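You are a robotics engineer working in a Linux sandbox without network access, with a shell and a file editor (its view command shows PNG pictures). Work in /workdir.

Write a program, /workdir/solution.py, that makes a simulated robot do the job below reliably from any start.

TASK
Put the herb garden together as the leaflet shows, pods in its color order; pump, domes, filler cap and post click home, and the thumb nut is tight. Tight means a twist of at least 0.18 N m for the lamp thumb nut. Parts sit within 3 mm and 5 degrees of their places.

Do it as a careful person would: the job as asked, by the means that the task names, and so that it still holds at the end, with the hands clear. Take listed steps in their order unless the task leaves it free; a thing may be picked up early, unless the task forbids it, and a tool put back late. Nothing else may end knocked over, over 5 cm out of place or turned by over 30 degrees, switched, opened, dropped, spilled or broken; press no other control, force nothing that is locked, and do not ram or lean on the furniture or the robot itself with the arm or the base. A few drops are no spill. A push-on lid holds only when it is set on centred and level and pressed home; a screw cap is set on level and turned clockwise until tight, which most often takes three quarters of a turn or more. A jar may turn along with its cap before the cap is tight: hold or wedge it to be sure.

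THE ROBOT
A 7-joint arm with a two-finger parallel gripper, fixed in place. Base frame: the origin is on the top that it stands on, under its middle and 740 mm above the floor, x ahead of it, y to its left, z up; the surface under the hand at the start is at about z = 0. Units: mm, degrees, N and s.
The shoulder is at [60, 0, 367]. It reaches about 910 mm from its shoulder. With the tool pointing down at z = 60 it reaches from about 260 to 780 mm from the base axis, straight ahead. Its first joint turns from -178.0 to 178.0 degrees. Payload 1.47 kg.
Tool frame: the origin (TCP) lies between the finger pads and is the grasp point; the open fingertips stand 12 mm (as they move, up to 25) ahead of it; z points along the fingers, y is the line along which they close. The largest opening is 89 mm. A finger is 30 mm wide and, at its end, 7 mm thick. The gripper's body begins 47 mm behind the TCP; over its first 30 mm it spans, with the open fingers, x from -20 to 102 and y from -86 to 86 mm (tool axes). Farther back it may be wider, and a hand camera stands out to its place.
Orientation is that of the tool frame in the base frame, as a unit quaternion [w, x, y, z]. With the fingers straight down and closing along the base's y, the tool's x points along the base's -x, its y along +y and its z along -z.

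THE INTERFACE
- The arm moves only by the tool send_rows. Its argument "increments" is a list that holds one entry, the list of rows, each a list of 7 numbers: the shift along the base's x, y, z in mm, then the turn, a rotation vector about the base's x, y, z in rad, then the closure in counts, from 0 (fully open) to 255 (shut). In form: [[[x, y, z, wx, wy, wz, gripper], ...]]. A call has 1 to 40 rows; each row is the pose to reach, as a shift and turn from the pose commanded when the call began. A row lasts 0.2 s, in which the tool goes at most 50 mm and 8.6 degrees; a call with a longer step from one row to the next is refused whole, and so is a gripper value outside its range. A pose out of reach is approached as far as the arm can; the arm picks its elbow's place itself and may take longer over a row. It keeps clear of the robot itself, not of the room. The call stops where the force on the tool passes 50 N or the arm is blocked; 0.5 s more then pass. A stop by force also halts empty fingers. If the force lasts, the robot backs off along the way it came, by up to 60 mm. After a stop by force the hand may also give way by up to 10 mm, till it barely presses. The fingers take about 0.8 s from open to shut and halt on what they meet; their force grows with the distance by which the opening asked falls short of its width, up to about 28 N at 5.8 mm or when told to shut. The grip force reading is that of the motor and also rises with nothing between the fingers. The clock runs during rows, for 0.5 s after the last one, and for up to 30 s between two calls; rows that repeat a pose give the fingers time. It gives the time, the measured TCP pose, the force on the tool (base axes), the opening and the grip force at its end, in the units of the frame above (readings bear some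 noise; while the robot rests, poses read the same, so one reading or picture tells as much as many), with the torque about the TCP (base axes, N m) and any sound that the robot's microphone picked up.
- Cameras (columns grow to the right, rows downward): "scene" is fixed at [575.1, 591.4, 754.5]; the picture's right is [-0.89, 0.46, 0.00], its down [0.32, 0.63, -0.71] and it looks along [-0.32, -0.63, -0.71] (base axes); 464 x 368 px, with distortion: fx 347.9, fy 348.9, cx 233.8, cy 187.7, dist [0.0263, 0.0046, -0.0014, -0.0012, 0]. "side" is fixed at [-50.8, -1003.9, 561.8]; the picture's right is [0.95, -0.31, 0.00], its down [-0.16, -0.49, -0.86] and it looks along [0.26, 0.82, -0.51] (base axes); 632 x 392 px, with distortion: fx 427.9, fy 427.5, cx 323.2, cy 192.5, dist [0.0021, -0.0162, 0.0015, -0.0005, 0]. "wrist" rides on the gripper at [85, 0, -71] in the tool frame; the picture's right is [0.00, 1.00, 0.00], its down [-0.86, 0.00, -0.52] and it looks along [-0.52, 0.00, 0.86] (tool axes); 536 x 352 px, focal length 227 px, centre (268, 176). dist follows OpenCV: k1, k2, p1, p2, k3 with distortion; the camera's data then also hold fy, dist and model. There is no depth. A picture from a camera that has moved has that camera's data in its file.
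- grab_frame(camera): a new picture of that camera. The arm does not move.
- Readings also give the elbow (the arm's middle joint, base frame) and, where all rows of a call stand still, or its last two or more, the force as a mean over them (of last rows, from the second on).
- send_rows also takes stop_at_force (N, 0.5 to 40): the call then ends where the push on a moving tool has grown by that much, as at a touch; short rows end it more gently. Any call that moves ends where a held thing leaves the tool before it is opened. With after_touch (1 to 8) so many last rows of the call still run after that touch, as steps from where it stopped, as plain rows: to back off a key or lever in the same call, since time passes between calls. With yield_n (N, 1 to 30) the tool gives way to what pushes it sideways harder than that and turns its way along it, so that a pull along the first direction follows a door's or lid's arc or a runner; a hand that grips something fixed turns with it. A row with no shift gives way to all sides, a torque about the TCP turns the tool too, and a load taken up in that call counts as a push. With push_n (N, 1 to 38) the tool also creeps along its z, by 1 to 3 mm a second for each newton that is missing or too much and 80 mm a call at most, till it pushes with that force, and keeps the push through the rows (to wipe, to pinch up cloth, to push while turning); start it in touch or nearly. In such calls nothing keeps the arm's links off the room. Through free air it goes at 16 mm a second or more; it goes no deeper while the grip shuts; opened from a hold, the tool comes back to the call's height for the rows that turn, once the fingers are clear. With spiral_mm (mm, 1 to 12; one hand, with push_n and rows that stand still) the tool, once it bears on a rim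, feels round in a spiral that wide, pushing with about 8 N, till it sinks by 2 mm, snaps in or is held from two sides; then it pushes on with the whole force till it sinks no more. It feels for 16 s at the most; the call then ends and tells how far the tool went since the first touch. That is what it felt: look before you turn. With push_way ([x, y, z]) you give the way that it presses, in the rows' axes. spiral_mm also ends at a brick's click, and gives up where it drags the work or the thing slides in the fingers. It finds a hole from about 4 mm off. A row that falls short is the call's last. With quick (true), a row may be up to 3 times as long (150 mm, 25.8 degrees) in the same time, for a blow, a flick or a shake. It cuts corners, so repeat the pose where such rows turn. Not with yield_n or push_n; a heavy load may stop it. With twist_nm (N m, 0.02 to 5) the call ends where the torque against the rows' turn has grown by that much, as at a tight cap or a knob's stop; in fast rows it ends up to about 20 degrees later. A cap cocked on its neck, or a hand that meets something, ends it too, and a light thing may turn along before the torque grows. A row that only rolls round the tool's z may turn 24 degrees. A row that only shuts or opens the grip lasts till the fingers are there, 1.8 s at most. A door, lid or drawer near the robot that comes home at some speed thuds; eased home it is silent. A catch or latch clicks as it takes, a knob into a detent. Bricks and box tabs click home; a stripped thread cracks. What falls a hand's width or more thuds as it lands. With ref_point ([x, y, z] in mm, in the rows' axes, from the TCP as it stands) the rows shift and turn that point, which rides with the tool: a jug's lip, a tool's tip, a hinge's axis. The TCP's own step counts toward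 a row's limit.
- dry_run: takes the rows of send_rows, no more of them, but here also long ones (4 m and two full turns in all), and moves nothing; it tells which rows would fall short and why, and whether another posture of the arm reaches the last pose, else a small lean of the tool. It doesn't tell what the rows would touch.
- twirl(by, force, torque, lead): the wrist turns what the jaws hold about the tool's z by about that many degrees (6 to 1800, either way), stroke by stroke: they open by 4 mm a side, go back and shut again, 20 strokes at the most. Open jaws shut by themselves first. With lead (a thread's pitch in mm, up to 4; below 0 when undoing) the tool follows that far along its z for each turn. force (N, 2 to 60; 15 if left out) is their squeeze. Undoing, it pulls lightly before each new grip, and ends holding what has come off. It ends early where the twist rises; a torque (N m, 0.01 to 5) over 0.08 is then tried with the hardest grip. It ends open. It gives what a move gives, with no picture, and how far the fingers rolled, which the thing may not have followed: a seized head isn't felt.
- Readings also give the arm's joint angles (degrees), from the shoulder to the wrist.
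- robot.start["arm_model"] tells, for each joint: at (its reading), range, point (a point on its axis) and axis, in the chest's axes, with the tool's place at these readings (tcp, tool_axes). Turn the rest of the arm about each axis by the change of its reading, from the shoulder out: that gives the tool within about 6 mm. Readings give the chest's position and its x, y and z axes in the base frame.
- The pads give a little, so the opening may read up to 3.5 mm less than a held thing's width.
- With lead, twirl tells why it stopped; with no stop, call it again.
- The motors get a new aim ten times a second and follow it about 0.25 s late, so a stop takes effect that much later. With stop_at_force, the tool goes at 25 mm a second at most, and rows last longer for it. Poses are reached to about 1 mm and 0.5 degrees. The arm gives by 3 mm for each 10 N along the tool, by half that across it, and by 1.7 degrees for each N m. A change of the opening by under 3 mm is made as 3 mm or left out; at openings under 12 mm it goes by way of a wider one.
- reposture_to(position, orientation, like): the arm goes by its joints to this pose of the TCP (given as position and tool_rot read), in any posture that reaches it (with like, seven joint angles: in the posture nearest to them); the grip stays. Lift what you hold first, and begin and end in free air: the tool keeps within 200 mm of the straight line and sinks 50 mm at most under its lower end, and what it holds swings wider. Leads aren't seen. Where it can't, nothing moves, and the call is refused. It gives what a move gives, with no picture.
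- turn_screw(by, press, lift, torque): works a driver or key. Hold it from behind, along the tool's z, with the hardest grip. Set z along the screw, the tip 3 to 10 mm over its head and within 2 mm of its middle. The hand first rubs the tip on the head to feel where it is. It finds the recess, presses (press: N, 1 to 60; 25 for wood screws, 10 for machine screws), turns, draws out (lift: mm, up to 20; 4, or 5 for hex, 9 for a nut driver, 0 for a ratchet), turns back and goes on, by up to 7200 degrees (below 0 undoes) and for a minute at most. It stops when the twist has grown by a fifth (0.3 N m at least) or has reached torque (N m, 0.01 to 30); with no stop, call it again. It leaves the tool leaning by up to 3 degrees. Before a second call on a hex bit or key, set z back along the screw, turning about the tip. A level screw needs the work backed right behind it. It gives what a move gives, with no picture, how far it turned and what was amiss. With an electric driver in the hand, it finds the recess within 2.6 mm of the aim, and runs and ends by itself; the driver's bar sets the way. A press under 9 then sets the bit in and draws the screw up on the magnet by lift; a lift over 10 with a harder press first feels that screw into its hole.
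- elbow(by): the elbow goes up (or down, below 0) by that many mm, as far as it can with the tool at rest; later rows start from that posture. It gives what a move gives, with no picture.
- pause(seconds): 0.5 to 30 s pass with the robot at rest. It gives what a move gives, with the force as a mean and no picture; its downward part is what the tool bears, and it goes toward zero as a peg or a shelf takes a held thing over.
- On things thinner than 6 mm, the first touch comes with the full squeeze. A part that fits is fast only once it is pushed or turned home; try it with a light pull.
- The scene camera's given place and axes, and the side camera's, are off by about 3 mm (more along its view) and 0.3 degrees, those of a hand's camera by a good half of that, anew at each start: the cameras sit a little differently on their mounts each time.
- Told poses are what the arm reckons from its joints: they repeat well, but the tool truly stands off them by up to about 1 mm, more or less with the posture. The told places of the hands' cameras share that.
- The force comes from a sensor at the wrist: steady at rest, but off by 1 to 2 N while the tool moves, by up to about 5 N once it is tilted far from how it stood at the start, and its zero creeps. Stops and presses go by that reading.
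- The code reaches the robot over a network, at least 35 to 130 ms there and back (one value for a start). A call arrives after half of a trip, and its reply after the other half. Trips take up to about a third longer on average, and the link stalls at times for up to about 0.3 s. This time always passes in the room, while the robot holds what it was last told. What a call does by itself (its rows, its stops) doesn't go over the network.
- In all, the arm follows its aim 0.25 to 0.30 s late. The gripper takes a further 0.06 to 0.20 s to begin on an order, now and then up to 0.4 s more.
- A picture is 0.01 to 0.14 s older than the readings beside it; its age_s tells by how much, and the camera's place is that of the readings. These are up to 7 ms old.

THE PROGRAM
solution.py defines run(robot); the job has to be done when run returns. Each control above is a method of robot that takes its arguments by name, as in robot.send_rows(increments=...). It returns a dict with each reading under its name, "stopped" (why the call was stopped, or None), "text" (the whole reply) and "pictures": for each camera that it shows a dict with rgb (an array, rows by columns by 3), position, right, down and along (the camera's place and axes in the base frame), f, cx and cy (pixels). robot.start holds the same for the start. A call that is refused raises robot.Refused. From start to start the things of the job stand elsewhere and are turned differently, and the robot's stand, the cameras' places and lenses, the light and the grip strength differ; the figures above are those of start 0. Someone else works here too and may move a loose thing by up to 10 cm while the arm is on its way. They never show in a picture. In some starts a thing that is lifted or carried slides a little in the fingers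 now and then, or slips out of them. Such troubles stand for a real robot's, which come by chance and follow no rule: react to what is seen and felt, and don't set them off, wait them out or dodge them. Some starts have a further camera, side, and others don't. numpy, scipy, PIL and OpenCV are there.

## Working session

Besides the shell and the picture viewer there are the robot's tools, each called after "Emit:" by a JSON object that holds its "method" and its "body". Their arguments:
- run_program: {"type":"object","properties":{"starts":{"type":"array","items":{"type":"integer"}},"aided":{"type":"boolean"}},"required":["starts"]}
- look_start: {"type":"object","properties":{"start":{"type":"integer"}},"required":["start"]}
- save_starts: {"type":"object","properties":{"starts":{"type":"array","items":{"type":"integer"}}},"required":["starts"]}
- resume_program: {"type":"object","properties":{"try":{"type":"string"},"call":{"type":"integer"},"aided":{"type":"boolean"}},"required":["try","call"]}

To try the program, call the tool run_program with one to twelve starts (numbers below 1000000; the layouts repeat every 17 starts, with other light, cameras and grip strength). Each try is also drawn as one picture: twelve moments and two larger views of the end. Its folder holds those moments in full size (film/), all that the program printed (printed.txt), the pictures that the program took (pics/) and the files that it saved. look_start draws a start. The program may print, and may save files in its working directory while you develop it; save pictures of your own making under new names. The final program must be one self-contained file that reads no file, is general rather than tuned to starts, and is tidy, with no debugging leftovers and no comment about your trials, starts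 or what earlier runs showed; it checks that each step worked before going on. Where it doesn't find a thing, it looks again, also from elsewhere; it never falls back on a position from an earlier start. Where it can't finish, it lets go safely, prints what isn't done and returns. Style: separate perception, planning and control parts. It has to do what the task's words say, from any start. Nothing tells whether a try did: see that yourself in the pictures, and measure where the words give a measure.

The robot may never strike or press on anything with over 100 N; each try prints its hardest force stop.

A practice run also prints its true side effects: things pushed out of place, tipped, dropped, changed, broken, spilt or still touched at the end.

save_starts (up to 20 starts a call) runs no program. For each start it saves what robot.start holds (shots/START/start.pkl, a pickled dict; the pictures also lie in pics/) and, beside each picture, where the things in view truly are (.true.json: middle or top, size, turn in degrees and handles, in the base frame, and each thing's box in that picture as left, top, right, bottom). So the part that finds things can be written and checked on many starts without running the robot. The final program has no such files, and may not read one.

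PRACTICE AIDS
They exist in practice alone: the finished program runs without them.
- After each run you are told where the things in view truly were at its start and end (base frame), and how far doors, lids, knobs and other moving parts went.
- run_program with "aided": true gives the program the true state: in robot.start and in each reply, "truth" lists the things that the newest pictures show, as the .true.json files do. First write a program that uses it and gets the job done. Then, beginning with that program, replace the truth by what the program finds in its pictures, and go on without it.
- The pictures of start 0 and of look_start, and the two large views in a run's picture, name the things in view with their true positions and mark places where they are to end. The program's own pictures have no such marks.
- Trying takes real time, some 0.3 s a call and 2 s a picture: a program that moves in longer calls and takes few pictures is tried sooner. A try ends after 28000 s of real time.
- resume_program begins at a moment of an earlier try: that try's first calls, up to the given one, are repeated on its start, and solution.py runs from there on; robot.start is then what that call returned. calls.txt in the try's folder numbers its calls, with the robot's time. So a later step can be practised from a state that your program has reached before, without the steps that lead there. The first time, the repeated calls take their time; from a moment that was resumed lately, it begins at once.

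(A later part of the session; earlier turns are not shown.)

```bash
cd /workdir && wc -l src/* && cat src/g_job.py
```

```text
    21 src/a_head.py
   240 src/b_geom.py
   222 src/b_kit.py
   443 src/c_perc.py
   313 src/c_scene.py
   102 src/d_kin.py
   371 src/e_plan.py
   146 src/e_step.py
   174 src/f_ctrl.py
   447 src/g_job.py
  2479 total


# =============================================================================
# 5. The job
# =============================================================================

TOUCH = 5.0                 # N, the push that counts as a touch
FULL_PUSH = 40.0            # N, more than any part needs to click
PUSH_IN_GRIP = {DOME: 8.0, PUMP: 22.0, CAP: 22.0, POST: 22.0}   # N, what the grip passes on without sliding
SOFT_GRIP = {DOME: 42.0}    # the opening asked for on parts that must not be squeezed hard
PROUD = 4.0                 # a part that stands higher than this above its seat sits badly
NUT_TWIST, NUT_LEAD = 0.27, 1.25
INSERTIONS = 2              # how often a part is offered to its seat in one grip

# Levels above which the hand travels: over anything at all, and over the small loose parts wherever they may be.
OVER_ALL, OVER_PARTS = Thing(TABLE, upright(0, 0, 268)), Thing(TABLE, upright(0, 0, 66))

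INNER_RING = survey_ring(390, 450, np.linspace(-115, 85, 9), 90)
OUTER_RINGS = (survey_ring(600, 410, np.linspace(-100, 100, 11), -90),
               survey_ring(330, 420, np.linspace(-100, 100, 8), -90),
               survey_ring(560, 410, np.linspace(-110, 110, 11), 90))


class Job:
    """The arm, what it knows of the table, and what it holds."""

    def __init__(self, robot):
        self.arm, self.scene, self.load, self.steps = Arm(robot), None, None, []
        self.aim = None         # the tool pose that the hand last made for
        self.lost_at = None     # where to look first for a part that has gone missing

    def attempt(self, name, action, tries):
        """Does an action, and after each trouble anew; tells whether it came through."""
        for _ in range(tries):
            self.aim = None
            try:
                action()
                return True
            except Trouble as trouble:
                print(f"{name}: {trouble}")
                if self.aim is not None and not isinstance(trouble, Dropped):
                    self.scene.shunned.append(self.aim)
        return False

    # ---- Getting about ----

    @property
    def hand(self):
        return Hand(self.load.grip.width, self.load.kind, self.load.in_hand) if self.load else Hand(self.arm.opening)

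    def travel(self, goal, level=OVER_PARTS):
        things = self.scene.things if self.scene else [Thing(STAND, np.eye(4))]
        stations = route(self.arm.joints, goal, self.hand, [*things, level])
        if stations is None:
            raise Trouble("there is no free way")
        for joints in stations:
            self.arm.swing(joints)

    def approach(self, stop):
        """Travels to where the way in to a stop begins."""
        self.aim = stop.tool
        self.travel(stop.way_in[-1])

    def leave(self, corners, planned_start):
        """Follows a way out that was planned from a pose close to the tool's."""
        error = inverse(planned_start) @ self.arm.tool
        tools = [tool @ error for tool in (planned_start, *corners)]
        if not self.arm.follow([tool for a, b in zip(tools, tools[1:]) for tool in between(a, b, 14, 4)]):
            raise Trouble(f"the way out was blocked ({self.arm.stopped})")

    def get_clear(self):
        """Brings the hand from wherever it is into free air."""
        arm = self.arm
        if self.hand.gaps(arm.tool, [*self.scene.things, OVER_PARTS], 10).min() < 6:
            if not self.load:
                arm.set_jaws(min(arm.opening + 8, FULL_OPENING))
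            arm.shift(8 * UP)
            corners = way_out(arm.tool, LIFT, self.hand, self.scene.things) or [raised(arm.tool, LIFT)]
            self.leave(corners, arm.tool)

    def rise_to(self, height):
        """Goes straight up to a height, or as far as the arm can."""
        if self.arm.tool[2, 3] < height:
            self.arm.follow(between(self.arm.tool, raised(self.arm.tool, height - self.arm.tool[2, 3]), 30))

    # ---- Looking ----

    def tour(self, ring):
        """Pictures from those poses of a ring that can be reached over the table, beginning at its nearer end."""
        scene, pictures = self.scene, []
        if scene:
            ring = [tool for tool in ring if scene.on_table(tool[None, :3, 3], 110)[0]]
        blind = not scene or scene.lacking([LEAFLET, TANK, HOLDER])
        self.arm.set_jaws(FULL_OPENING)
        for tool in ring[::-1] if ring and apart(ring[-1], self.arm.tool) < apart(ring[0], self.arm.tool) else ring:
            try:
                self.rise_to(320 if blind else 150)
                self.travel(tool, OVER_ALL if blind else OVER_PARTS)
                pictures.append(self.arm.picture())
            except Trouble as trouble:
                print(f"a view is left out: {trouble}")
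        return pictures

    def views_from(self, ring):
        return [View(*picture, self.arm.mount) for picture in self.tour(ring)]

    def views_at(self, point, distance, count, tilts=(LOOK_DOWN, 0, -35), subject=()):
        """Views of a point from up to so many different sides."""
        views, yaws = [], list(range(0, 360, 30))
        self.arm.set_jaws(FULL_OPENING)
        while len(views) < count:
            tool = plan_view(point, distance, [*self.scene.things, OVER_PARTS], yaws, tilts, subject)
            if tool is None:
                break
            yaws = [yaw for yaw in yaws if abs(wrap(yaw - yaw_of(tool) - 180)) > 70]
            try:
                self.travel(tool)
                views.append(self.arm.look())
            except Trouble as trouble:
                print(f"a view is left out: {trouble}")
                self.get_clear()
        return views

    def survey(self):
        """Finds the table, the kit and the leaflet, and reads the pods' order."""
        self.scene, mount = None, self.arm.mount
        pictures = self.tour(INNER_RING)
        if not pictures:
            raise Trouble("the arm cannot look over the table")
        mount.balance_on_wood([picture for picture, _, _ in pictures])
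        views = [View(*picture, mount) for picture in pictures]
        outline = table_outline(views)
        if outline is None:
            raise Trouble("the table cannot be made out")
        scene = self.scene = Scene(outline)
        for ring in OUTER_RINGS:
            views += self.views_from(ring)
            gather(scene, LARGE, views)
            calibrate(mount, [thing for thing in scene.things if thing.kind in (TANK, DECK, LAMP)], views, scene.blinds)
            read_table(scene, views)
            if not scene.lacking():
                break
        if scene.lacking([TANK, LEAFLET]):
            raise Trouble("the tank or the leaflet cannot be found")
        leaflet = scene.first(LEAFLET)
        order = read_order(views, leaflet)
        if order is None:
            panel = carry(leaflet.pose, LEAFLET_PODS.mean(axis=0))
            order = read_order(self.views_at(panel, 200, 3, (20, 0, 35, LOOK_DOWN), [leaflet]), leaflet)
        if order is None:
            raise Trouble("the pods' order cannot be read from the leaflet")
        self.steps = leaflet_steps(scene.first(TANK), order)

    def forget(self, part):
        self.scene.loose.remove(part)
        self.lost_at = part.middle

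    def look_for(self, kind):
        """Looks for a part that the scene lacks: where it was lost, then over the whole table."""
        scene, centre, views = self.scene, self.lost_at, []
        self.lost_at = None
        for distance in (270, 400) if centre is not None else ():
            if scene.lacking([kind]):
                views += self.views_at(np.r_[centre[:2], 30], distance, 2)
                read_table(scene, views, centre, distance, fallen=True)
        for ring in (INNER_RING, *OUTER_RINGS):
            if scene.lacking([kind]):
                views = views[-12:] + self.views_from(ring)
                read_table(scene, views, fallen=True)

    # ---- Taking a part ----

    def measure(self, part):
        """Measures a loose part from where the hand is; gives how far that has moved it."""
        sighting, before = sight_again(self.scene, part, [self.arm.look()]), part.middle
        if not present(sighting):
            raise Trouble("the part is not where it was")
        part.pose = sighting.thing.pose
        return np.linalg.norm(part.middle - before)

    def take(self, transfer, by_feel=False):
        """Takes a part as planned and lifts it. If that fails, the part is looked for anew."""
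        arm, part, grip, stop = self.arm, transfer.part, transfer.grip, transfer.pick
        unplace = inverse(part.pose)
        arm.set_jaws(grip.wide)
        self.approach(stop)
        try:
            doubtful = not by_feel and (self.measure(part) > 3 or len(stop.way_in) > 1)
            for corner in stop.way_in[::-1]:
                arm.glide(part.pose @ unplace @ corner, 10)
            if doubtful:
                self.measure(part)
                arm.glide(part.pose @ unplace @ stop.way_in[0], 10)
            if not arm.feel(part.pose @ unplace @ stop.tool, TOUCH):
                raise Trouble("the fingers met something on their way to the part")
            arm.settle(part.pose @ unplace @ stop.tool)
            arm.grasp(grip.width, SOFT_GRIP.get(part.kind, 0.0))
        finally:
            self.forget(part)
        self.load, self.lost_at = Load(Thing(part.kind, part.pose @ stop.spin), grip, arm.look(), self.scene.blinds), None
        self.leave(stop.way_out, stop.tool)

    def fetch(self, step):
        """Gets a part for a step into the hand, in a grip with which it can be fitted."""
        if self.lost_at is not None or not any(part.kind is step.kind for part in self.scene.loose):
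            self.look_for(step.kind)
        for _ in range(4):
            transfer = plan_step(self.scene, step)
            if transfer is None:
                for part in [part for part in self.scene.loose if part.kind is step.kind]:
                    self.forget(part)
                raise Trouble("no part for it can be found and reached")
            self.take(transfer)
            if transfer.target.is_seat:
                return
            self.set_down(transfer.target)
        raise Trouble("the part cannot be got into the right grip")

    # ---- Setting a part down ----

    def hover(self, target):
        """Carries the part over a target and sees how it sits in the fingers; gives the stop there and the view."""
        stop = plan_put(self.scene, self.load.kind, self.load.grip, target)
        if stop is None:
            self.load.attempts = INSERTIONS
            raise Trouble("the part cannot be set down in this grip")
        self.approach(stop)
        view = self.arm.look()
        self.load.follow(view)
        return stop, view

    def let_go(self):
        self.arm.set_jaws(self.load.grip.loose)
        self.load = None

    def set_down(self, target):
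        """Sets the part down at a target that is not its seat, and gives it as it stands there."""
        arm, part = self.arm, Thing(self.load.kind, target.pose)
        stop, _ = self.hover(target)
        goal = target.pose @ stop.spin @ inverse(self.load.in_hand)
        arm.glide(raised(goal, target.hover), 14)
        arm.feel(raised(goal, 20), TOUCH)
        arm.feel(raised(goal, -8), 3, 2)
        self.let_go()
        self.scene.loose.append(part)
        self.leave(stop.way_out, stop.tool)
        return part

    def put_aside(self):
        """Sets the part down wherever there is room; how it has come to rest will be looked at anew."""
        target = plan_aside(self.scene, self.load.thing(self.arm.tool), self.load.grip)
        if target is None:
            raise Trouble("there is no room to set the part down")
        self.forget(self.set_down(target))

    # ---- Fitting a part ----

    def lower(self, step, goal):
        """Lowers the part toward its seat until it touches; gives how far it stands above the seat then."""
        arm = self.arm
        if arm.feel(raised(goal, step.entry + 4), TOUCH):
            arm.settle(raised(goal, step.entry + 4))
            arm.feel(raised(goal, -3), TOUCH, 3)
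        return arm.above(goal)

    def lay_in(self, step, goal):
        """Lays the deck in the tank; while its lip meets the rim, it is tried a little to each side."""
        for offset in ((0, 0), (0, -1.5), (0, 1.5), (-1.5, 0), (1.5, 0), (0, -3), (0, 3)):
            if self.lower(step, shifted(goal, step.target.pose[:3, :2] @ offset)) < step.rim:
                return
            self.arm.shift(10 * UP)
        raise Trouble("the deck does not go into the tank")

    def push_in(self, step, goal):
        """Brings the part into its hole and down to its seat, as firmly as the grip allows."""
        arm, unladen = self.arm, self.arm.force
        if self.lower(step, goal) > step.rim and not arm.clicked:
            arm.feel_round(unladen)
        if 6 < arm.above(goal) < step.rim and not arm.clicked:
            arm.feel(raised(arm.tool, -arm.above(goal)), 2 * TOUCH, 3)
        if arm.above(goal) < step.rim and (step.kind in CLICKING or arm.above(goal) > 1.5):
            arm.bear_down(PUSH_IN_GRIP.get(step.kind, 2 * TOUCH), arm.above(goal) + 1.5, unladen)
        step.fast = step.kind in CLICKING and arm.clicked
        if arm.above(goal) > min(step.rim + 1, 8) and not step.fast:
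            raise Trouble(f"the part stops {arm.above(goal):.0f} mm above its seat")

    def insert(self, step):
        """Carries the part over its seat, measures both, and lets it go in the seat."""
        arm, scene, load = self.arm, self.scene, self.load
        load.attempts += 1
        stop, view = self.hover(step.target)
        if not measure_garden(scene, step.base.part, step.target.pose[:3, 3], [view], [load.thing(arm.tool)], 2.0):
            self.rise_to(arm.tool[2, 3] + 150)
            find_again(scene, scene.built, [arm.look()], [load.thing(arm.tool)])
            raise Trouble("the garden is not where it was")
        goal = step.target.pose @ stop.spin @ inverse(load.in_hand)
        arm.glide(raised(goal, step.hover), 10)
        arm.sounds.clear()
        if step.kind is NUT:
            self.lower(step, goal)
            arm.lean_on(4)
            self.load = None
            self.build_in(step)
            self.turn_nut(step)
        else:
            (self.lay_in if step.kind is DECK else self.push_in)(step, goal)
            self.let_go()
            self.build_in(step)
        self.leave(stop.way_out, stop.tool)

    def build_in(self, step):
        step.part = Thing(step.kind, step.target.pose)
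        self.scene.built.append(step.part)

    def unseat(self, step):
        """Notes that a step's part is not in its seat after all."""
        self.scene.built.remove(step.part)
        self.lost_at, step.part, step.proud, step.fast = step.part.middle, None, None, False

    def check(self, step):
        """Makes sure by pictures, from other sides too if need be, that the part is in its seat."""
        if not (seated(self.scene, step.part, [self.arm.look()])
                or seated(self.scene, step.part, self.views_at(step.part.middle, 240, 2))):
            step.proud = PROUD / 2
            raise Trouble("the part is not seen in its seat")

    def retrieve(self, step):
        """Takes a part that sits badly off its seat again."""
        part = Thing(step.kind, raised(step.target.pose, step.proud))
        self.unseat(step)
        transfer = to_seat(self.scene, part, step, np.inf)
        if transfer:
            self.scene.loose.append(part)
            self.take(transfer, by_feel=True)
            self.load.attempts = INSERTIONS

    # ---- Making a part fast ----

    def touch_top(self, step, force=0.0):
        """Sets the fingertips on a part in its seat and, unless it sits badly, presses with a force.
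        Gives how far the part stands above its seat at the end."""
        arm, stop = self.arm, plan_touch(self.scene, step)
        if stop is None:
            raise Trouble("the part's top cannot be reached")
        self.approach(stop)
        arm.set_jaws(CROWNS[step.kind][0])
        arm.glide(raised(stop.tool, 22), 10)
        unladen = arm.force
        arm.sounds.clear()
        missing = arm.feel(raised(stop.tool, -5), TOUCH, 3)
        if force and not missing and arm.above(stop.tool) < PROUD:
            arm.bear_down(force, PROUD + 2, unladen)
        height = arm.above(stop.tool)
        step.fast = step.fast or (step.kind in CLICKING and arm.clicked)
        if missing:
            self.unseat(step)
        self.leave(stop.way_in, stop.tool)
        if missing:
            raise Trouble("the part is not in its seat")
        return height

    def press(self, step):
        """Presses a part home: it has to click, or else bear the full push right down in its seat."""
        height = self.touch_top(step, FULL_PUSH)
        if not step.fast and height > 0:
            step.proud = height
            raise Trouble(f"the part does not click and stands {height:.1f} mm above its seat")

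    def turn_nut(self, step):
        """Turns the nut between the jaws until it is tight or the arm has wound itself up, and lets it go."""
        arm, posture = self.arm, self.arm.joints
        for _ in range(4):
            step.fast = arm.twirl(720, NUT_TWIST, NUT_LEAD)
            if arm.stopped or arm.opening < 25 or np.abs(arm.joints - posture)[:6].max() > 30:
                break
        arm.set_jaws(50)

    def tighten(self, step):
        """Goes on with the nut until it is tight and all the way down; one that has jammed higher up comes off."""
        arm, grip = self.arm, min(grips_of(NUT, (0,)), key=lambda grip: grip.drawback)
        for _ in range(4):
            height = self.touch_top(step)
            if step.fast and height < 2.5:
                return
            stop = plan_pick(self.scene.without(step.part), Thing(NUT, raised(step.target.pose, max(height, 0))), grip)
            if stop is None:
                break
            arm.set_jaws(grip.wide)
            self.approach(stop)
            if not arm.feel(stop.tool, TOUCH):
                break
            if step.fast:
                arm.twirl(-1080, 2 * NUT_TWIST, -NUT_LEAD)
                arm.set_jaws(grip.wide)
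                step.proud = step.entry
                raise Trouble("the nut has jammed on its way down")
            self.turn_nut(step)
            self.leave(stop.way_in, stop.tool)
        raise Trouble("the nut is not tight yet")

    # ---- A step as a whole ----

    def advance(self, step):
        """Does what is left of a step, from whatever state a trouble has left."""
        if self.load and self.arm.held_width is None:
            fallen, self.load = self.load.thing(self.arm.tool), None
            self.lost_at = fallen.middle
            if apart(fallen.pose, step.target.pose) < 20:
                self.build_in(step)
        self.get_clear()
        if step.proud is not None:
            self.retrieve(step)
        if self.load and self.load.attempts >= INSERTIONS:
            self.put_aside()
            find_again(self.scene, self.scene.built, self.views_at(self.scene.built[0].middle, 380, 2))
        if step.part is None:
            if not self.load:
                self.fetch(step)
            self.insert(step)
        if step.kind is NUT:
            self.tighten(step)
        elif not step.fast:
            self.check(step)
            if step.kind in CLICKING:
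                self.press(step)
        step.done = True

    def stand_down(self):
        """Sets down what the hand holds and brings the hand clear."""
        if self.arm.held_width is None:
            self.load = None
        self.get_clear()
        if self.load:
            self.put_aside()


def run(robot):
    job = Job(robot)
    if not job.attempt("survey", job.survey, 3):
        print("Not done: nothing is put together.")
        return
    for step in job.steps:
        if not job.attempt(step.name, functools.partial(job.advance, step), 12):
            job.attempt("standing down", job.stand_down, 3)
            print("Not done: " + ", ".join(step.name for step in job.steps if not step.done) + ".")
            return
    print("The herb garden is put together.")
```

```bash
cd /workdir && cat src/e_plan.py src/e_step.py
```

```text
# ---- Keeping clear ----------------------------------------------------------

def gap(a, b, limit):
    """Distance between two things, as far as it is below the limit; below 0 where they overlap."""
    if np.linalg.norm(a.middle - b.middle) > a.kind.radius + b.kind.radius + limit:
        return limit
    for one, other in ((a, b), (b, a)):
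        if one.kind.radius < 400:
            points = carry(inverse(other.pose) @ one.pose, one.kind.skin)
            points = points[((points > other.kind.low - limit) & (points < other.kind.high + limit)).all(axis=1)]
            if len(points):
                limit = max(min(limit, other.kind.shape.distance(points).min()), -3.0)
    return limit


class Hand:
    """The gripper at some opening, and the kind that it holds at some pose in the tool's frame."""

    def __init__(self, opening, kind=None, in_hand=None):
        self.opening, self.kind, self.in_hand = opening, kind, in_hand

    def gaps(self, tool, things, limit):
        """How far the gripper (first row) and what it holds (second row) are from each of the things."""
        bodies = [Thing(gripper_kind(round(self.opening)), tool)]
        if self.kind:
            bodies.append(Thing(self.kind, tool @ self.in_hand))
        return np.array([[gap(body, thing, limit) for thing in things] for body in bodies])


def arm_gap(joints, things, limit=45.0):
    """Distance of the arm from the things, as far as it is below the limit."""
    middles, radii = arm_balls(joints)
    for thing in things:
        points = carry(inverse(thing.pose), middles)
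        beyond = np.maximum(thing.kind.low - points, points - thing.kind.high).max(axis=1)
        if (beyond - radii).min() < limit:
            limit = min(limit, (thing.kind.shape.distance(points) - radii).min())
    return limit


def strain_at(tool, opening, things, touching=()):
    """How awkward a pose is for the arm and the empty gripper; it may come very near to what it is touching."""
    strain, joints = easiest_posture(tool)
    if np.isfinite(strain):
        gaps = Hand(opening).gaps(tool, things, 16)[0]
        touched = np.array([thing in touching for thing in things])
        strain += squeeze(gaps[touched] - 0.3, 1e-6).sum() + 2 * squeeze(gaps[~touched] - 3, 13).sum()
    if np.isfinite(strain):
        strain += squeeze(arm_gap(joints, things) - 5, 35)
    return float(strain)


def between(start, goal, step, degrees=7.0):
    """Poses along the straight way from one pose to another, without the first."""
    shift, spin = goal[:3, 3] - start[:3, 3], rotvec(goal[:3, :3] @ start[:3, :3].T)
    count = int(max(np.linalg.norm(shift) / step, np.degrees(np.linalg.norm(spin)) / degrees)) + 1
    return [pose(start[:3, 3] + share * shift, cv2.Rodrigues(share * spin)[0] @ start[:3, :3])
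            for share in np.arange(1, count + 1) / count]


def leaves_freely(corners, hand, things):
    """Whether a way that begins among things comes no nearer to any of them than it must."""
    first = hand.gaps(corners[0], things, 5)
    needed = np.where(first < -2, -np.inf, np.minimum(first - 0.8, 4))
    for start, goal in zip(corners, corners[1:]):
        strain, joints = easiest_posture(goal)
        if not np.isfinite(strain) or arm_gap(joints, things) < 5:
            return False
        if any((hand.gaps(tool, things, 5) < needed).any() for tool in between(start, goal, 12)):
            return False
    return True


def way_out(tool, height, hand, things):
    """Corners of a way from a pose among things up into free air: straight up, or else first aside."""
    ways = [[height * UP], [-height * tool[:3, 2] / max(-tool[2, 2], 0.6)]]
    for lift, heading in itertools.product((14, 32), range(0, 360, 45)):
        aside = 40 * turn("z", heading)[:, 0]
        ways.append([lift * UP, lift * UP + aside, height * UP + aside])
    return first_free([[shifted(tool, offset) for offset in way] for way in ways], tool, hand, things)


def first_free(ways, tool, hand, things):
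    """The first of some ways that leads freely from a pose into free air; None if none does."""
    return next((way for way in ways
                 if hand.gaps(way[-1], things, 10).min() > 6 and leaves_freely([tool, *way], hand, things)), None)


def way_from_under(part, things, height):
    """Poses that lead a part out from under something that overhangs it; none if it can be lifted straight up."""
    things = [thing for thing in things if thing.kind is not TABLE and gap(part, thing, 160) < 160]

    def pose_of(cell):
        x, y, z, spin = np.multiply(cell, (14, 14, 12.5, 5))
        return pose(part.pose[:3, 3] + (x, y, z), turn("z", spin) @ part.pose[:3, :3])

    @functools.lru_cache(maxsize=None)
    def room(cell):
        moved = Thing(part.kind, pose_of(cell))
        return min((gap(moved, thing, 16) for thing in things), default=16)

    top = int(height / 12.5)
    if min(room((0, 0, z, 0)) for z in range(1, top + 1)) > min(3, room((0, 0, 0, 0)) - 0.8):
        return []
    moves = [move for move in itertools.product((-1, 0, 1), repeat=4) if np.abs(move).sum() == 1]
    queue, seen = [(0, 0, [(0, 0, 1, 0)])], set()
    while queue and len(seen) < 6000:
        cells = heapq.heappop(queue)[-1]
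        if cells[-1][2] == top:
            return [pose_of(np.add(a, b) / 2) for a, b in zip([cells[0], *cells], [*cells, cells[-1]])]
        for cell in {tuple(np.add(cells[-1], move).tolist()) for move in moves} - seen:
            seen.add(cell)
            if cell[2] > 0 and room(cell) > 4:
                heapq.heappush(queue, (-int(min(room(cell), 13)), len(cells) - 2 * cell[2], [*cells, cell]))
    return []


# ---- Routes through free air ------------------------------------------------

def to_polar(tool, roll):
    """A tool pose as bearing, range, height, twist and two leans about the arm's base; the twist lies near the roll."""
    x, y, z = tool[:3, 3] - SHOULDER * (1, 1, 0)
    bearing = np.degrees(np.arctan2(y, x))
    local = turn("z", -bearing) @ tool[:3, :3]
    lean = unit(np.cross(-UP, local[:, 2])) * np.arccos(np.clip(-local[2, 2], -1, 1))
    level = cv2.Rodrigues(-lean)[0] @ local
    twist = roll + wrap(-np.degrees(np.arctan2(level[1, 0], level[0, 0])) - roll)
    return np.array([bearing, np.hypot(x, y), z, twist, *np.degrees(lean[:2])])


def from_polar(polar):
    bearing, radius, z, twist, *lean = polar
    local = nudge((radius, 0, z, *lean, 0)) @ tool_pose((0, 0, 0), 180 - twist)
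    return upright(SHOULDER[0], SHOULDER[1], 0, bearing) @ local


def posture_near(polar):
    """Joint angles for a polar pose, moved in or out as little as is needed to reach it with ease."""
    for shift in (0, -25, 25, -50, 50, -90, 90, -140):
        strain, joints = easiest_posture(from_polar(polar + (0, shift, 0, 0, 0, 0)))
        if strain < 1.5:
            return joints
    return None


def joint_line(start, goal):
    """Postures along the straight way between two, without the first."""
    levers = np.array([600, 600, 300, 400, 200, 200, 200])
    count = int(np.linalg.norm(np.radians(goal - start) * levers) / 25) + 1
    return [start + (goal - start) * k / count for k in range(1, count + 1)]


def detours(first, last):
    """Polar poses to pass between two ends, ever higher and wider round the arm's column."""
    low = min(first[2], last[2])
    options = itertools.product(range(0, int(max(540 - low, 1)), 40), (0, 70, 150), (None, 0, 1))
    for climb, bulge, turning in sorted(options, key=lambda o: o[0] + o[1] + 60 * (o[2] is not None)):
        above = [np.r_[end[:2], max(end[2], low + climb), end[3:]] for end in (first, last)]
        out = [np.r_[end[0], max(end[1], min(end[1] + bulge, 480)), end[2:]] for end in above]
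        across = list(out)
        if turning is not None:
            across.insert(1, np.r_[out[turning][:3], out[1 - turning][3:]])
        corners = [first, above[0], *across, above[1], last]
        vias = [a + (b - a) * share for a, b in zip(corners, corners[1:]) if np.abs(b - a).max() > 8
                for share in span(0, 1, 75 / max(abs(b[0] - a[0]), 1))[1:]]
        yield vias[:-1]


def route(joints, goal, hand, things):
    """Postures that lead through free air to a tool pose, as low as is safe; None if there are none."""
    strain, final = easiest_posture(goal)
    if not np.isfinite(strain):
        return None
    start = forward(joints)[3]
    ends = [(tool[:3, 3], hand.gaps(tool, things, 25).min(), arm_gap(angles, things))
            for tool, angles in ((start, joints), (goal, final))]

    def shortfall(stations, worst):
        """By how much a route falls short of the room that it should have; gives up beyond the worst."""
        passed = [angles for a, b in zip([joints, *stations], stations) for angles in joint_line(a, b)]
        short = 0.0
        for angles in passed[3::4] + passed[1::4] + passed[::2]:
            tool = forward(angles)[3]
            wanted = min(22, *(room - 1.5 + 0.15 * np.linalg.norm(tool[:3, 3] - place) for place, room, _ in ends))
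            room = hand.gaps(tool, things, 25).min()
            if room < min(wanted, 5) or arm_gap(angles, things) < min(8, ends[0][2] - 2, ends[1][2] - 2):
                return np.inf
            short = max(short, wanted - room)
            if short >= worst:
                break
        return short

    best, worst = None, np.inf
    for number, vias in enumerate(detours(to_polar(start, joints[6]), to_polar(goal, final[6]))):
        stations = [*map(posture_near, vias), final]
        short = shortfall(stations, worst) if all(angles is not None for angles in stations) else np.inf
        if short < worst:
            best, worst = stations, short
        if worst <= max(0, number - 30) / 6:
            break
    return best


# ---- Grips ------------------------------------------------------------------

FULL_OPENING = 88.0
LIFT = 85.0         # how high a part is lifted before it travels

# Where a part that would hide its seat from the camera waits instead, from the place over the seat.
PEEKS = {DECK: ((0, 70, 15), (0, -85, 15)), LAMP: ((45, 0, 5), (-45, 0, 5))}


class Grip:
    """A way to hold a kind: the tool's pose in the kind's frame, the width between the jaws, and its drawback."""

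    def __init__(self, frame, width, drawback):
        self.frame, self.width, self.drawback = frame, width, drawback
        self.wide, self.loose = min(width + 16, FULL_OPENING), width + 8


@functools.lru_cache(maxsize=None)
def grips_of(kind, tilts, spares=False):
    """Grips on a kind's bands with the tool tilted about its closing line."""
    grips = []
    for (heading, width, x, y, low, high), tilt in itertools.product([*kind.bands, *kind.spares * spares], tilts):
        half, tip, steep = (high - low) / 2, fingertip(width), abs(tilt) > 40
        band = np.c_[np.full(21, x), np.full(21, y), np.linspace(low, high, 21)]
        depths = np.arange(max(half, 12 * steep), -half, -2.5)[:5]
        for side, depth in itertools.product((0, -7, 7) if tilt else (0,), depths):
            frame = tool_pose(band[10], heading, tilt) @ pose((-side, 0, depth - tip))
            on_pad = carry(inverse(frame), band)
            share = np.mean((np.abs(on_pad[:, 0]) < 13) & (on_pad[:, 2] < tip + 0.1))
            jaws = Thing(gripper_kind(width + 2), frame)
            if 2 * half * share >= 5 and gap(jaws, Thing(kind, np.eye(4)), 2) > 0.5:
                grips.append(Grip(frame, width, 2.5 * (1 - share) ** 2 + abs(side) / 40 + steep * max(7 - depth, 0) / 8))
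    return grips


def slant_cost(tool):
    """Cost of the tool's slant; infinite if it is too flat or its jaws don't close on a level line."""
    slant = 180 - lean_of(tool)
    return 0.2 * (slant > 3) + (slant / 42) ** 2 if slant < 63 and abs(tool[2, 1]) < 0.15 else np.inf


def least_slant(frame, kind, hold):
    """The least slant cost of a tool pose (hold) in the frame of a kind."""
    return min(slant_cost(frame @ spin @ hold) for spin in kind.spins)


class Stop:
    """A tool pose among things, as one of a thing's like poses gives it, with the ways in and out."""

    def __init__(self, strain, spin, tool):
        self.strain, self.spin, self.tool = strain, spin, tool
        self.way_out = self.way_in = None


def stops_at(scene, frame, kind, hold, openings, touching, bound=np.inf):
    """Stops for a tool pose (hold) in the frame of a kind, turned in all ways that leave it the same; best first."""
    stops = []
    for spin in kind.spins:
        tool = frame @ spin @ hold
        cost = slant_cost(tool) + 2.5 * sum(close(tool, shunned, 40) for shunned in scene.shunned)
        strain = easiest_posture(tool)[0] if cost < bound else np.inf
        for opening in openings:
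            if cost + strain < bound:
                strain = max(strain, strain_at(tool, opening, scene.things, touching))
        if cost + strain < bound:
            stops.append(Stop(cost + strain, spin, tool))
    return sorted(stops, key=lambda stop: stop.strain)


def plan_pick(scene, part, grip, escape=(), bound=np.inf):
    """The best stop for taking a part, which the scene leaves out, with a grip; None if there is none."""
    others, load = scene.things, Hand(grip.width, part.kind, inverse(grip.frame))
    touching = [thing for thing in others if gap(part, thing, 4) < 3]
    for stop in stops_at(scene, part.pose, part.kind, grip.frame, (grip.wide, grip.width), touching, bound)[:4]:
        if escape:
            stop.way_out = first_free([[frame @ stop.spin @ grip.frame for frame in escape]], stop.tool, load, others)
        else:
            stop.way_out = way_out(stop.tool, LIFT, load, others)
        stop.way_in = stop.way_out and way_out(stop.tool, 65, Hand(grip.wide), [*others, part])
        if stop.way_in:
            stop.strain += 0.3 * (len(stop.way_in) - 1)
            return stop
    return None


def plan_put(scene, kind, grip, target, bound=np.inf):
    """The best stop for setting a held kind down at a target; None if there is none."""
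    things, load = scene.things, Hand(grip.width, kind, inverse(grip.frame))
    untouched = [thing for thing in things if thing not in target.touching]
    for stop in stops_at(scene, target.pose, kind, grip.frame, (grip.loose, grip.width), target.touching, bound)[:4]:
        over = raised(stop.tool, target.hover)
        ways = [[over, shifted(over, target.pose[:3, :3] @ aside)] for aside in PEEKS.get(kind, ())] + [[over]]
        stop.way_in = next((way for way in ways if leaves_freely([stop.tool, *way], load, untouched)), None)
        if stop.way_in:
            stop.way_out = way_out(stop.tool, 72, Hand(grip.loose), [*things, Thing(kind, target.pose)])
            if stop.way_out:
                return stop
    return None


class Target:
    """A pose at which to set a part down, what it touches there, and how high it hovers first."""

    def __init__(self, frame, touching, hover, is_seat):
        self.pose, self.touching, self.hover, self.is_seat = frame, touching, hover, is_seat


class Transfer:
    """How to bring a part to a target in one grip."""

    def __init__(self, part, grip, pick, target, put):
        self.part, self.grip, self.pick, self.target = part, grip, pick, target
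        self.strain = grip.drawback + pick.strain + put.strain


def plan_transfer(scene, part, grips, targets, bound=np.inf):
    """The least awkward transfer of a part to one of the targets, if one is under the bound."""
    if not targets:
        return None
    best, scene = None, scene.without(part)
    escape = way_from_under(part, scene.things, LIFT + 45)
    floors = [[least_slant(frame, part.kind, grip.frame) for frame in (part.pose, targets[0].pose)] for grip in grips]
    for grip, (picking, putting) in sorted(zip(grips, floors), key=lambda pair: pair[0].drawback + sum(pair[1])):
        if grip.drawback + picking + putting >= bound:
            break
        pick = plan_pick(scene, part, grip, escape, bound - grip.drawback - putting)
        for target in targets if pick else ():
            put = plan_put(scene, part.kind, grip, target, bound - grip.drawback - pick.strain)
            if put:
                best = Transfer(part, grip, pick, target, put)
                bound = best.strain - 0.15
    return best


# ---- Views ------------------------------------------------------------------

CAMERA_PLACE = np.array([85.0, 0.0, -71.0])
CLEAR_SIGHT = unit(np.array([-0.3, 0.0, 0.95]))     # a line of sight that passes the fingers, in the tool's frame
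LOOK_DOWN = -21.0                                   # the tilt at which that line is about plumb


def viewing_pose(point, distance, yaw, tilt):
    """The tool pose from which the camera sees a point at a distance."""
    return tool_pose(point, yaw, tilt) @ pose(-CAMERA_PLACE - distance * CLEAR_SIGHT)


def survey_ring(radius, height, bearings, side):
    """Tool poses that look down on a circle round the arm, with the camera turned to one side."""
    return [viewing_pose(SHOULDER * (1, 1, 0) + radius * turn("z", bearing)[:, 0], height, bearing + side, LOOK_DOWN)
            for bearing in bearings]


def plan_view(point, distance, things, yaws, tilts, subject=()):
    """The easiest pose from which a point is in clear sight; None if there is none."""
    best, bound = None, np.inf
    for extra, tilt, yaw in itertools.product((0, 50, 110), tilts, yaws):
        drawback = extra / 100 + abs(tilt - tilts[0]) / 40
        tool = viewing_pose(point, distance + extra, yaw, tilt)
        strain, joints = easiest_posture(tool)
        if strain + drawback >= bound or arm_gap(joints, things) < 20:
            continue
        hidden = any(thing.hides(np.array([point]), carry(tool, CAMERA_PLACE), 6)[0]
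                     for thing in things if thing not in subject and thing.distance(np.array([point]))[0] > 8)
        if strain + drawback + 2 * hidden < bound and Hand(FULL_OPENING).gaps(tool, things, 30).min() > 25:
            best, bound = tool, strain + drawback + 2 * hidden
    return best


# ---- The leaflet's steps ----------------------------------------------------

TILTS = (0, 12, -12, 22, -22, 32, -32)
STEEP_TILTS = (*TILTS, 45, -45, 56, -56)
ALL_TILTS = (*STEEP_TILTS, 76, -76, 90, -90, 104, -104, 124, -124, 135, -135, 148, -148, 180)
EASY = 3.0      # a transfer that strains more than this is compared with one by way of a new grip

CLICKING = (PUMP, DOME, CAP, POST)

# The opening with which the fingertips are set on a part's top, and the height of that top.
CROWNS = {PUMP: (14, 30.0), DOME: (0, 38.0), CAP: (0, 24.0), POST: (0, 203.0), NUT: (0, 22.0)}


class Step:
    """The fitting of one part.

    base, place  the step whose part this one sits on, and its seat there
    entry        how far above its seat the part meets what takes it
    rim          a part that stops higher than this above its seat bears on a rim
    part         the part, once it has been let go at its seat
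    proud        how far the part stands above its seat if it sits badly, else None
    fast         whether the part has clicked or been turned tight
    """

    def __init__(self, name, kind, base=None, place=(0, 0, 0), entry=0.0, rim=0.0, hover=None):
        self.name, self.kind, self.base, self.place = name, kind, base, place
        self.entry, self.rim, self.hover = entry, rim, hover or entry + 21
        self.part, self.proud, self.fast, self.done = None, None, False, False

    @property
    def bases(self):
        return [self.base, *self.base.bases] if self.base else []

    @property
    def target(self):
        touching = [step.part for step in self.bases] if self.base.base else []
        return Target(self.base.part.pose @ pose(self.place), touching, self.hover, is_seat=True)


def leaflet_steps(tank, order):
    """The fittings in the leaflet's order, for the pods' colours from left to right."""
    start = Step("tank", TANK)
    start.part = tank
    pump = Step("pump", PUMP, start, (0, -5, 11), 7, 3.5, hover=95)
    deck = Step("deck", DECK, start, (0, 0, 79.5), 9, 1.5)
    baskets = [Step(f"basket {n + 1}", BASKET, deck, (x, POD_ROW, -29), 42, 33) for n, x in enumerate(POD_PLACES)]
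    pods = [Step(f"{colour} pod", PODS[colour], basket, (0, 0, 3.5), 53.5, 44) for colour, basket in zip(order, baskets)]
    domes = [Step(f"dome {n + 1}", DOME, pod, (0, 0, 41), 23, 4.5) for n, pod in enumerate(pods)]
    gauge = Step("gauge", GAUGE, deck, (-108, FRONT_ROW, -47.5), 60.5, 45)
    cap = Step("filler cap", CAP, deck, (108, FRONT_ROW, 4.1), 9, 4, hover=45)
    post = Step("post", POST, start, (0, SOCKET, 51.3), 34.7, 25)
    lamp = Step("lamp", LAMP, post, (0, 0, 168), 35, 15)
    nut = Step("thumb nut", NUT, lamp, (0, 0, 24), 11.5, 9)
    return [pump, deck, *baskets, *pods, *domes, gauge, cap, post, lamp, nut]


def free_spots(scene, part, rest, count=4):
    """Targets on the table, in easy reach and with room round them, at which a part can be set down at a rest."""
    if part.kind is GAUGE and rest[2, 2] > 0.9:
        return []       # it cannot stand on its tip
    places = grid_of(SHOULDER * (1, 1, 0), 620, 25)
    ranges = np.linalg.norm(places[:, :2] - SHOULDER[:2], axis=1)
    centred = shifted(rest, -carry(rest, part.kind.middle) * (1, 1, 0))
    width = np.linalg.norm(carry(centred, part.kind.skin)[:, :2], axis=1).max()
    others = scene.without(part).blinds
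    room = np.min([thing.distance(places + height * UP) for thing in others for height in (15, 70, 140)], axis=0)
    cost = 3 * squeeze(room - min(width, 70) - 12, 90) + ((ranges - 430) / 220) ** 2
    cost += np.linalg.norm(places[:, :2] - part.middle[:2], axis=1) / 900
    cost[~scene.on_table(places, width + 60)] = np.inf
    targets = []
    for _ in range(count):
        if np.isfinite(cost.min()):
            place = places[cost.argmin()]
            cost[np.linalg.norm(places - place, axis=1) < 90] = np.inf
            for yaw in np.arange(0, (part.kind.period or 1) if rest[2, 2] > 0.9 else 360, 45):
                frame = upright(*place, yaw_of(part.pose) + yaw) @ centred
                if min(gap(Thing(part.kind, frame), thing, 12) for thing in others) >= 12:
                    targets.append(Target(frame, [scene.top], LIFT, is_seat=False))
    return targets


def side_rests(kind):
    return [rest for rest in kind.rests if abs(rest[2, 2]) < 0.5]


def to_seat(scene, part, step, bound):
    """The best transfer of a part straight to its seat."""
    tilts = (0,) if part.kind is NUT else STEEP_TILTS if part.kind in IN_HOLDER and not part.stands else TILTS
    return plan_transfer(scene, part, grips_of(part.kind, tilts), [step.target], bound)


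def to_stand(scene, part, step, bound):
    """The best transfer of a part to a spot where it stands, and from which it goes to its seat with more ease."""
    spots = [spot for spot in free_spots(scene, part, np.eye(4))[:8]
             if to_seat(scene.without(part), Thing(part.kind, spot.pose), step, bound - 1.2)]
    return plan_transfer(scene, part, grips_of(part.kind, TILTS if part.stands else ALL_TILTS, True), spots, bound)


def to_side(scene, part, step, bound):
    """The best transfer of a part to a spot where it lies on its side, and from which it can be taken on."""
    def leads_on(spot):
        return any(plan(scene.without(part), Thing(part.kind, spot.pose), step, 9) for plan in (to_seat, to_stand))

    for rest in side_rests(part.kind):
        for spot in free_spots(scene, part, rest, 2):
            transfer = plan_transfer(scene, part, grips_of(part.kind, ALL_TILTS, True), [spot], bound)
            if transfer and leads_on(spot):
                return transfer
    return None


def plan_step(scene, step):
    """The first transfer on the easiest way of bringing a loose part to a step's seat; None if there is none."""
    parts = [part for part in scene.loose if part.kind is step.kind]
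    parts.sort(key=lambda part: abs(np.linalg.norm(part.middle - SHOULDER) - 550))
    best = None
    for plan, good_enough in ((to_seat, 0), (to_stand, EASY), (to_side, np.inf)):
        for part in parts if best is None or best.strain > good_enough else ():
            best = plan(scene, part, step, best.strain - 0.15 if best else np.inf) or best
    return best


def plan_aside(scene, part, grip):
    """A target at which a held part can be got rid of: on the table or in the holder. None if there is none."""
    targets = [spot for rest in (np.eye(4), *side_rests(part.kind)) for spot in free_spots(scene, part, rest)]
    for holder in scene.all_of(HOLDER) if part.kind in IN_HOLDER else ():
        targets.insert(0, Target(holder.pose @ IN_HOLDER[part.kind], [holder], LIFT, is_seat=False))
    return next((target for target in targets if plan_put(scene, part.kind, grip, target)), None)


def plan_touch(scene, step):
    """The stop at which the fingertips lie on the top of a part in its seat; None if there is none."""
    opening, height = CROWNS[step.kind]
    scene = scene.without(step.part)
    best, bound = None, np.inf
    for tilt, heading in itertools.product(TILTS, (0, 90) if step.kind.period == 180 else (0,)):
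        frame = tool_pose((0, 0, height), heading, tilt) @ pose((-14 * np.sign(tilt), 0, -fingertip(opening)))
        drawback = 0.3 * (tilt != 0) + (tilt / 30) ** 2
        for stop in stops_at(scene, step.target.pose, step.kind, frame, (opening,), (), bound - drawback)[:3]:
            stop.way_in = way_out(stop.tool, 55, Hand(opening), scene.things)
            if stop.way_in:
                best, bound = stop, stop.strain + drawback - 0.1
                break
    return best
```

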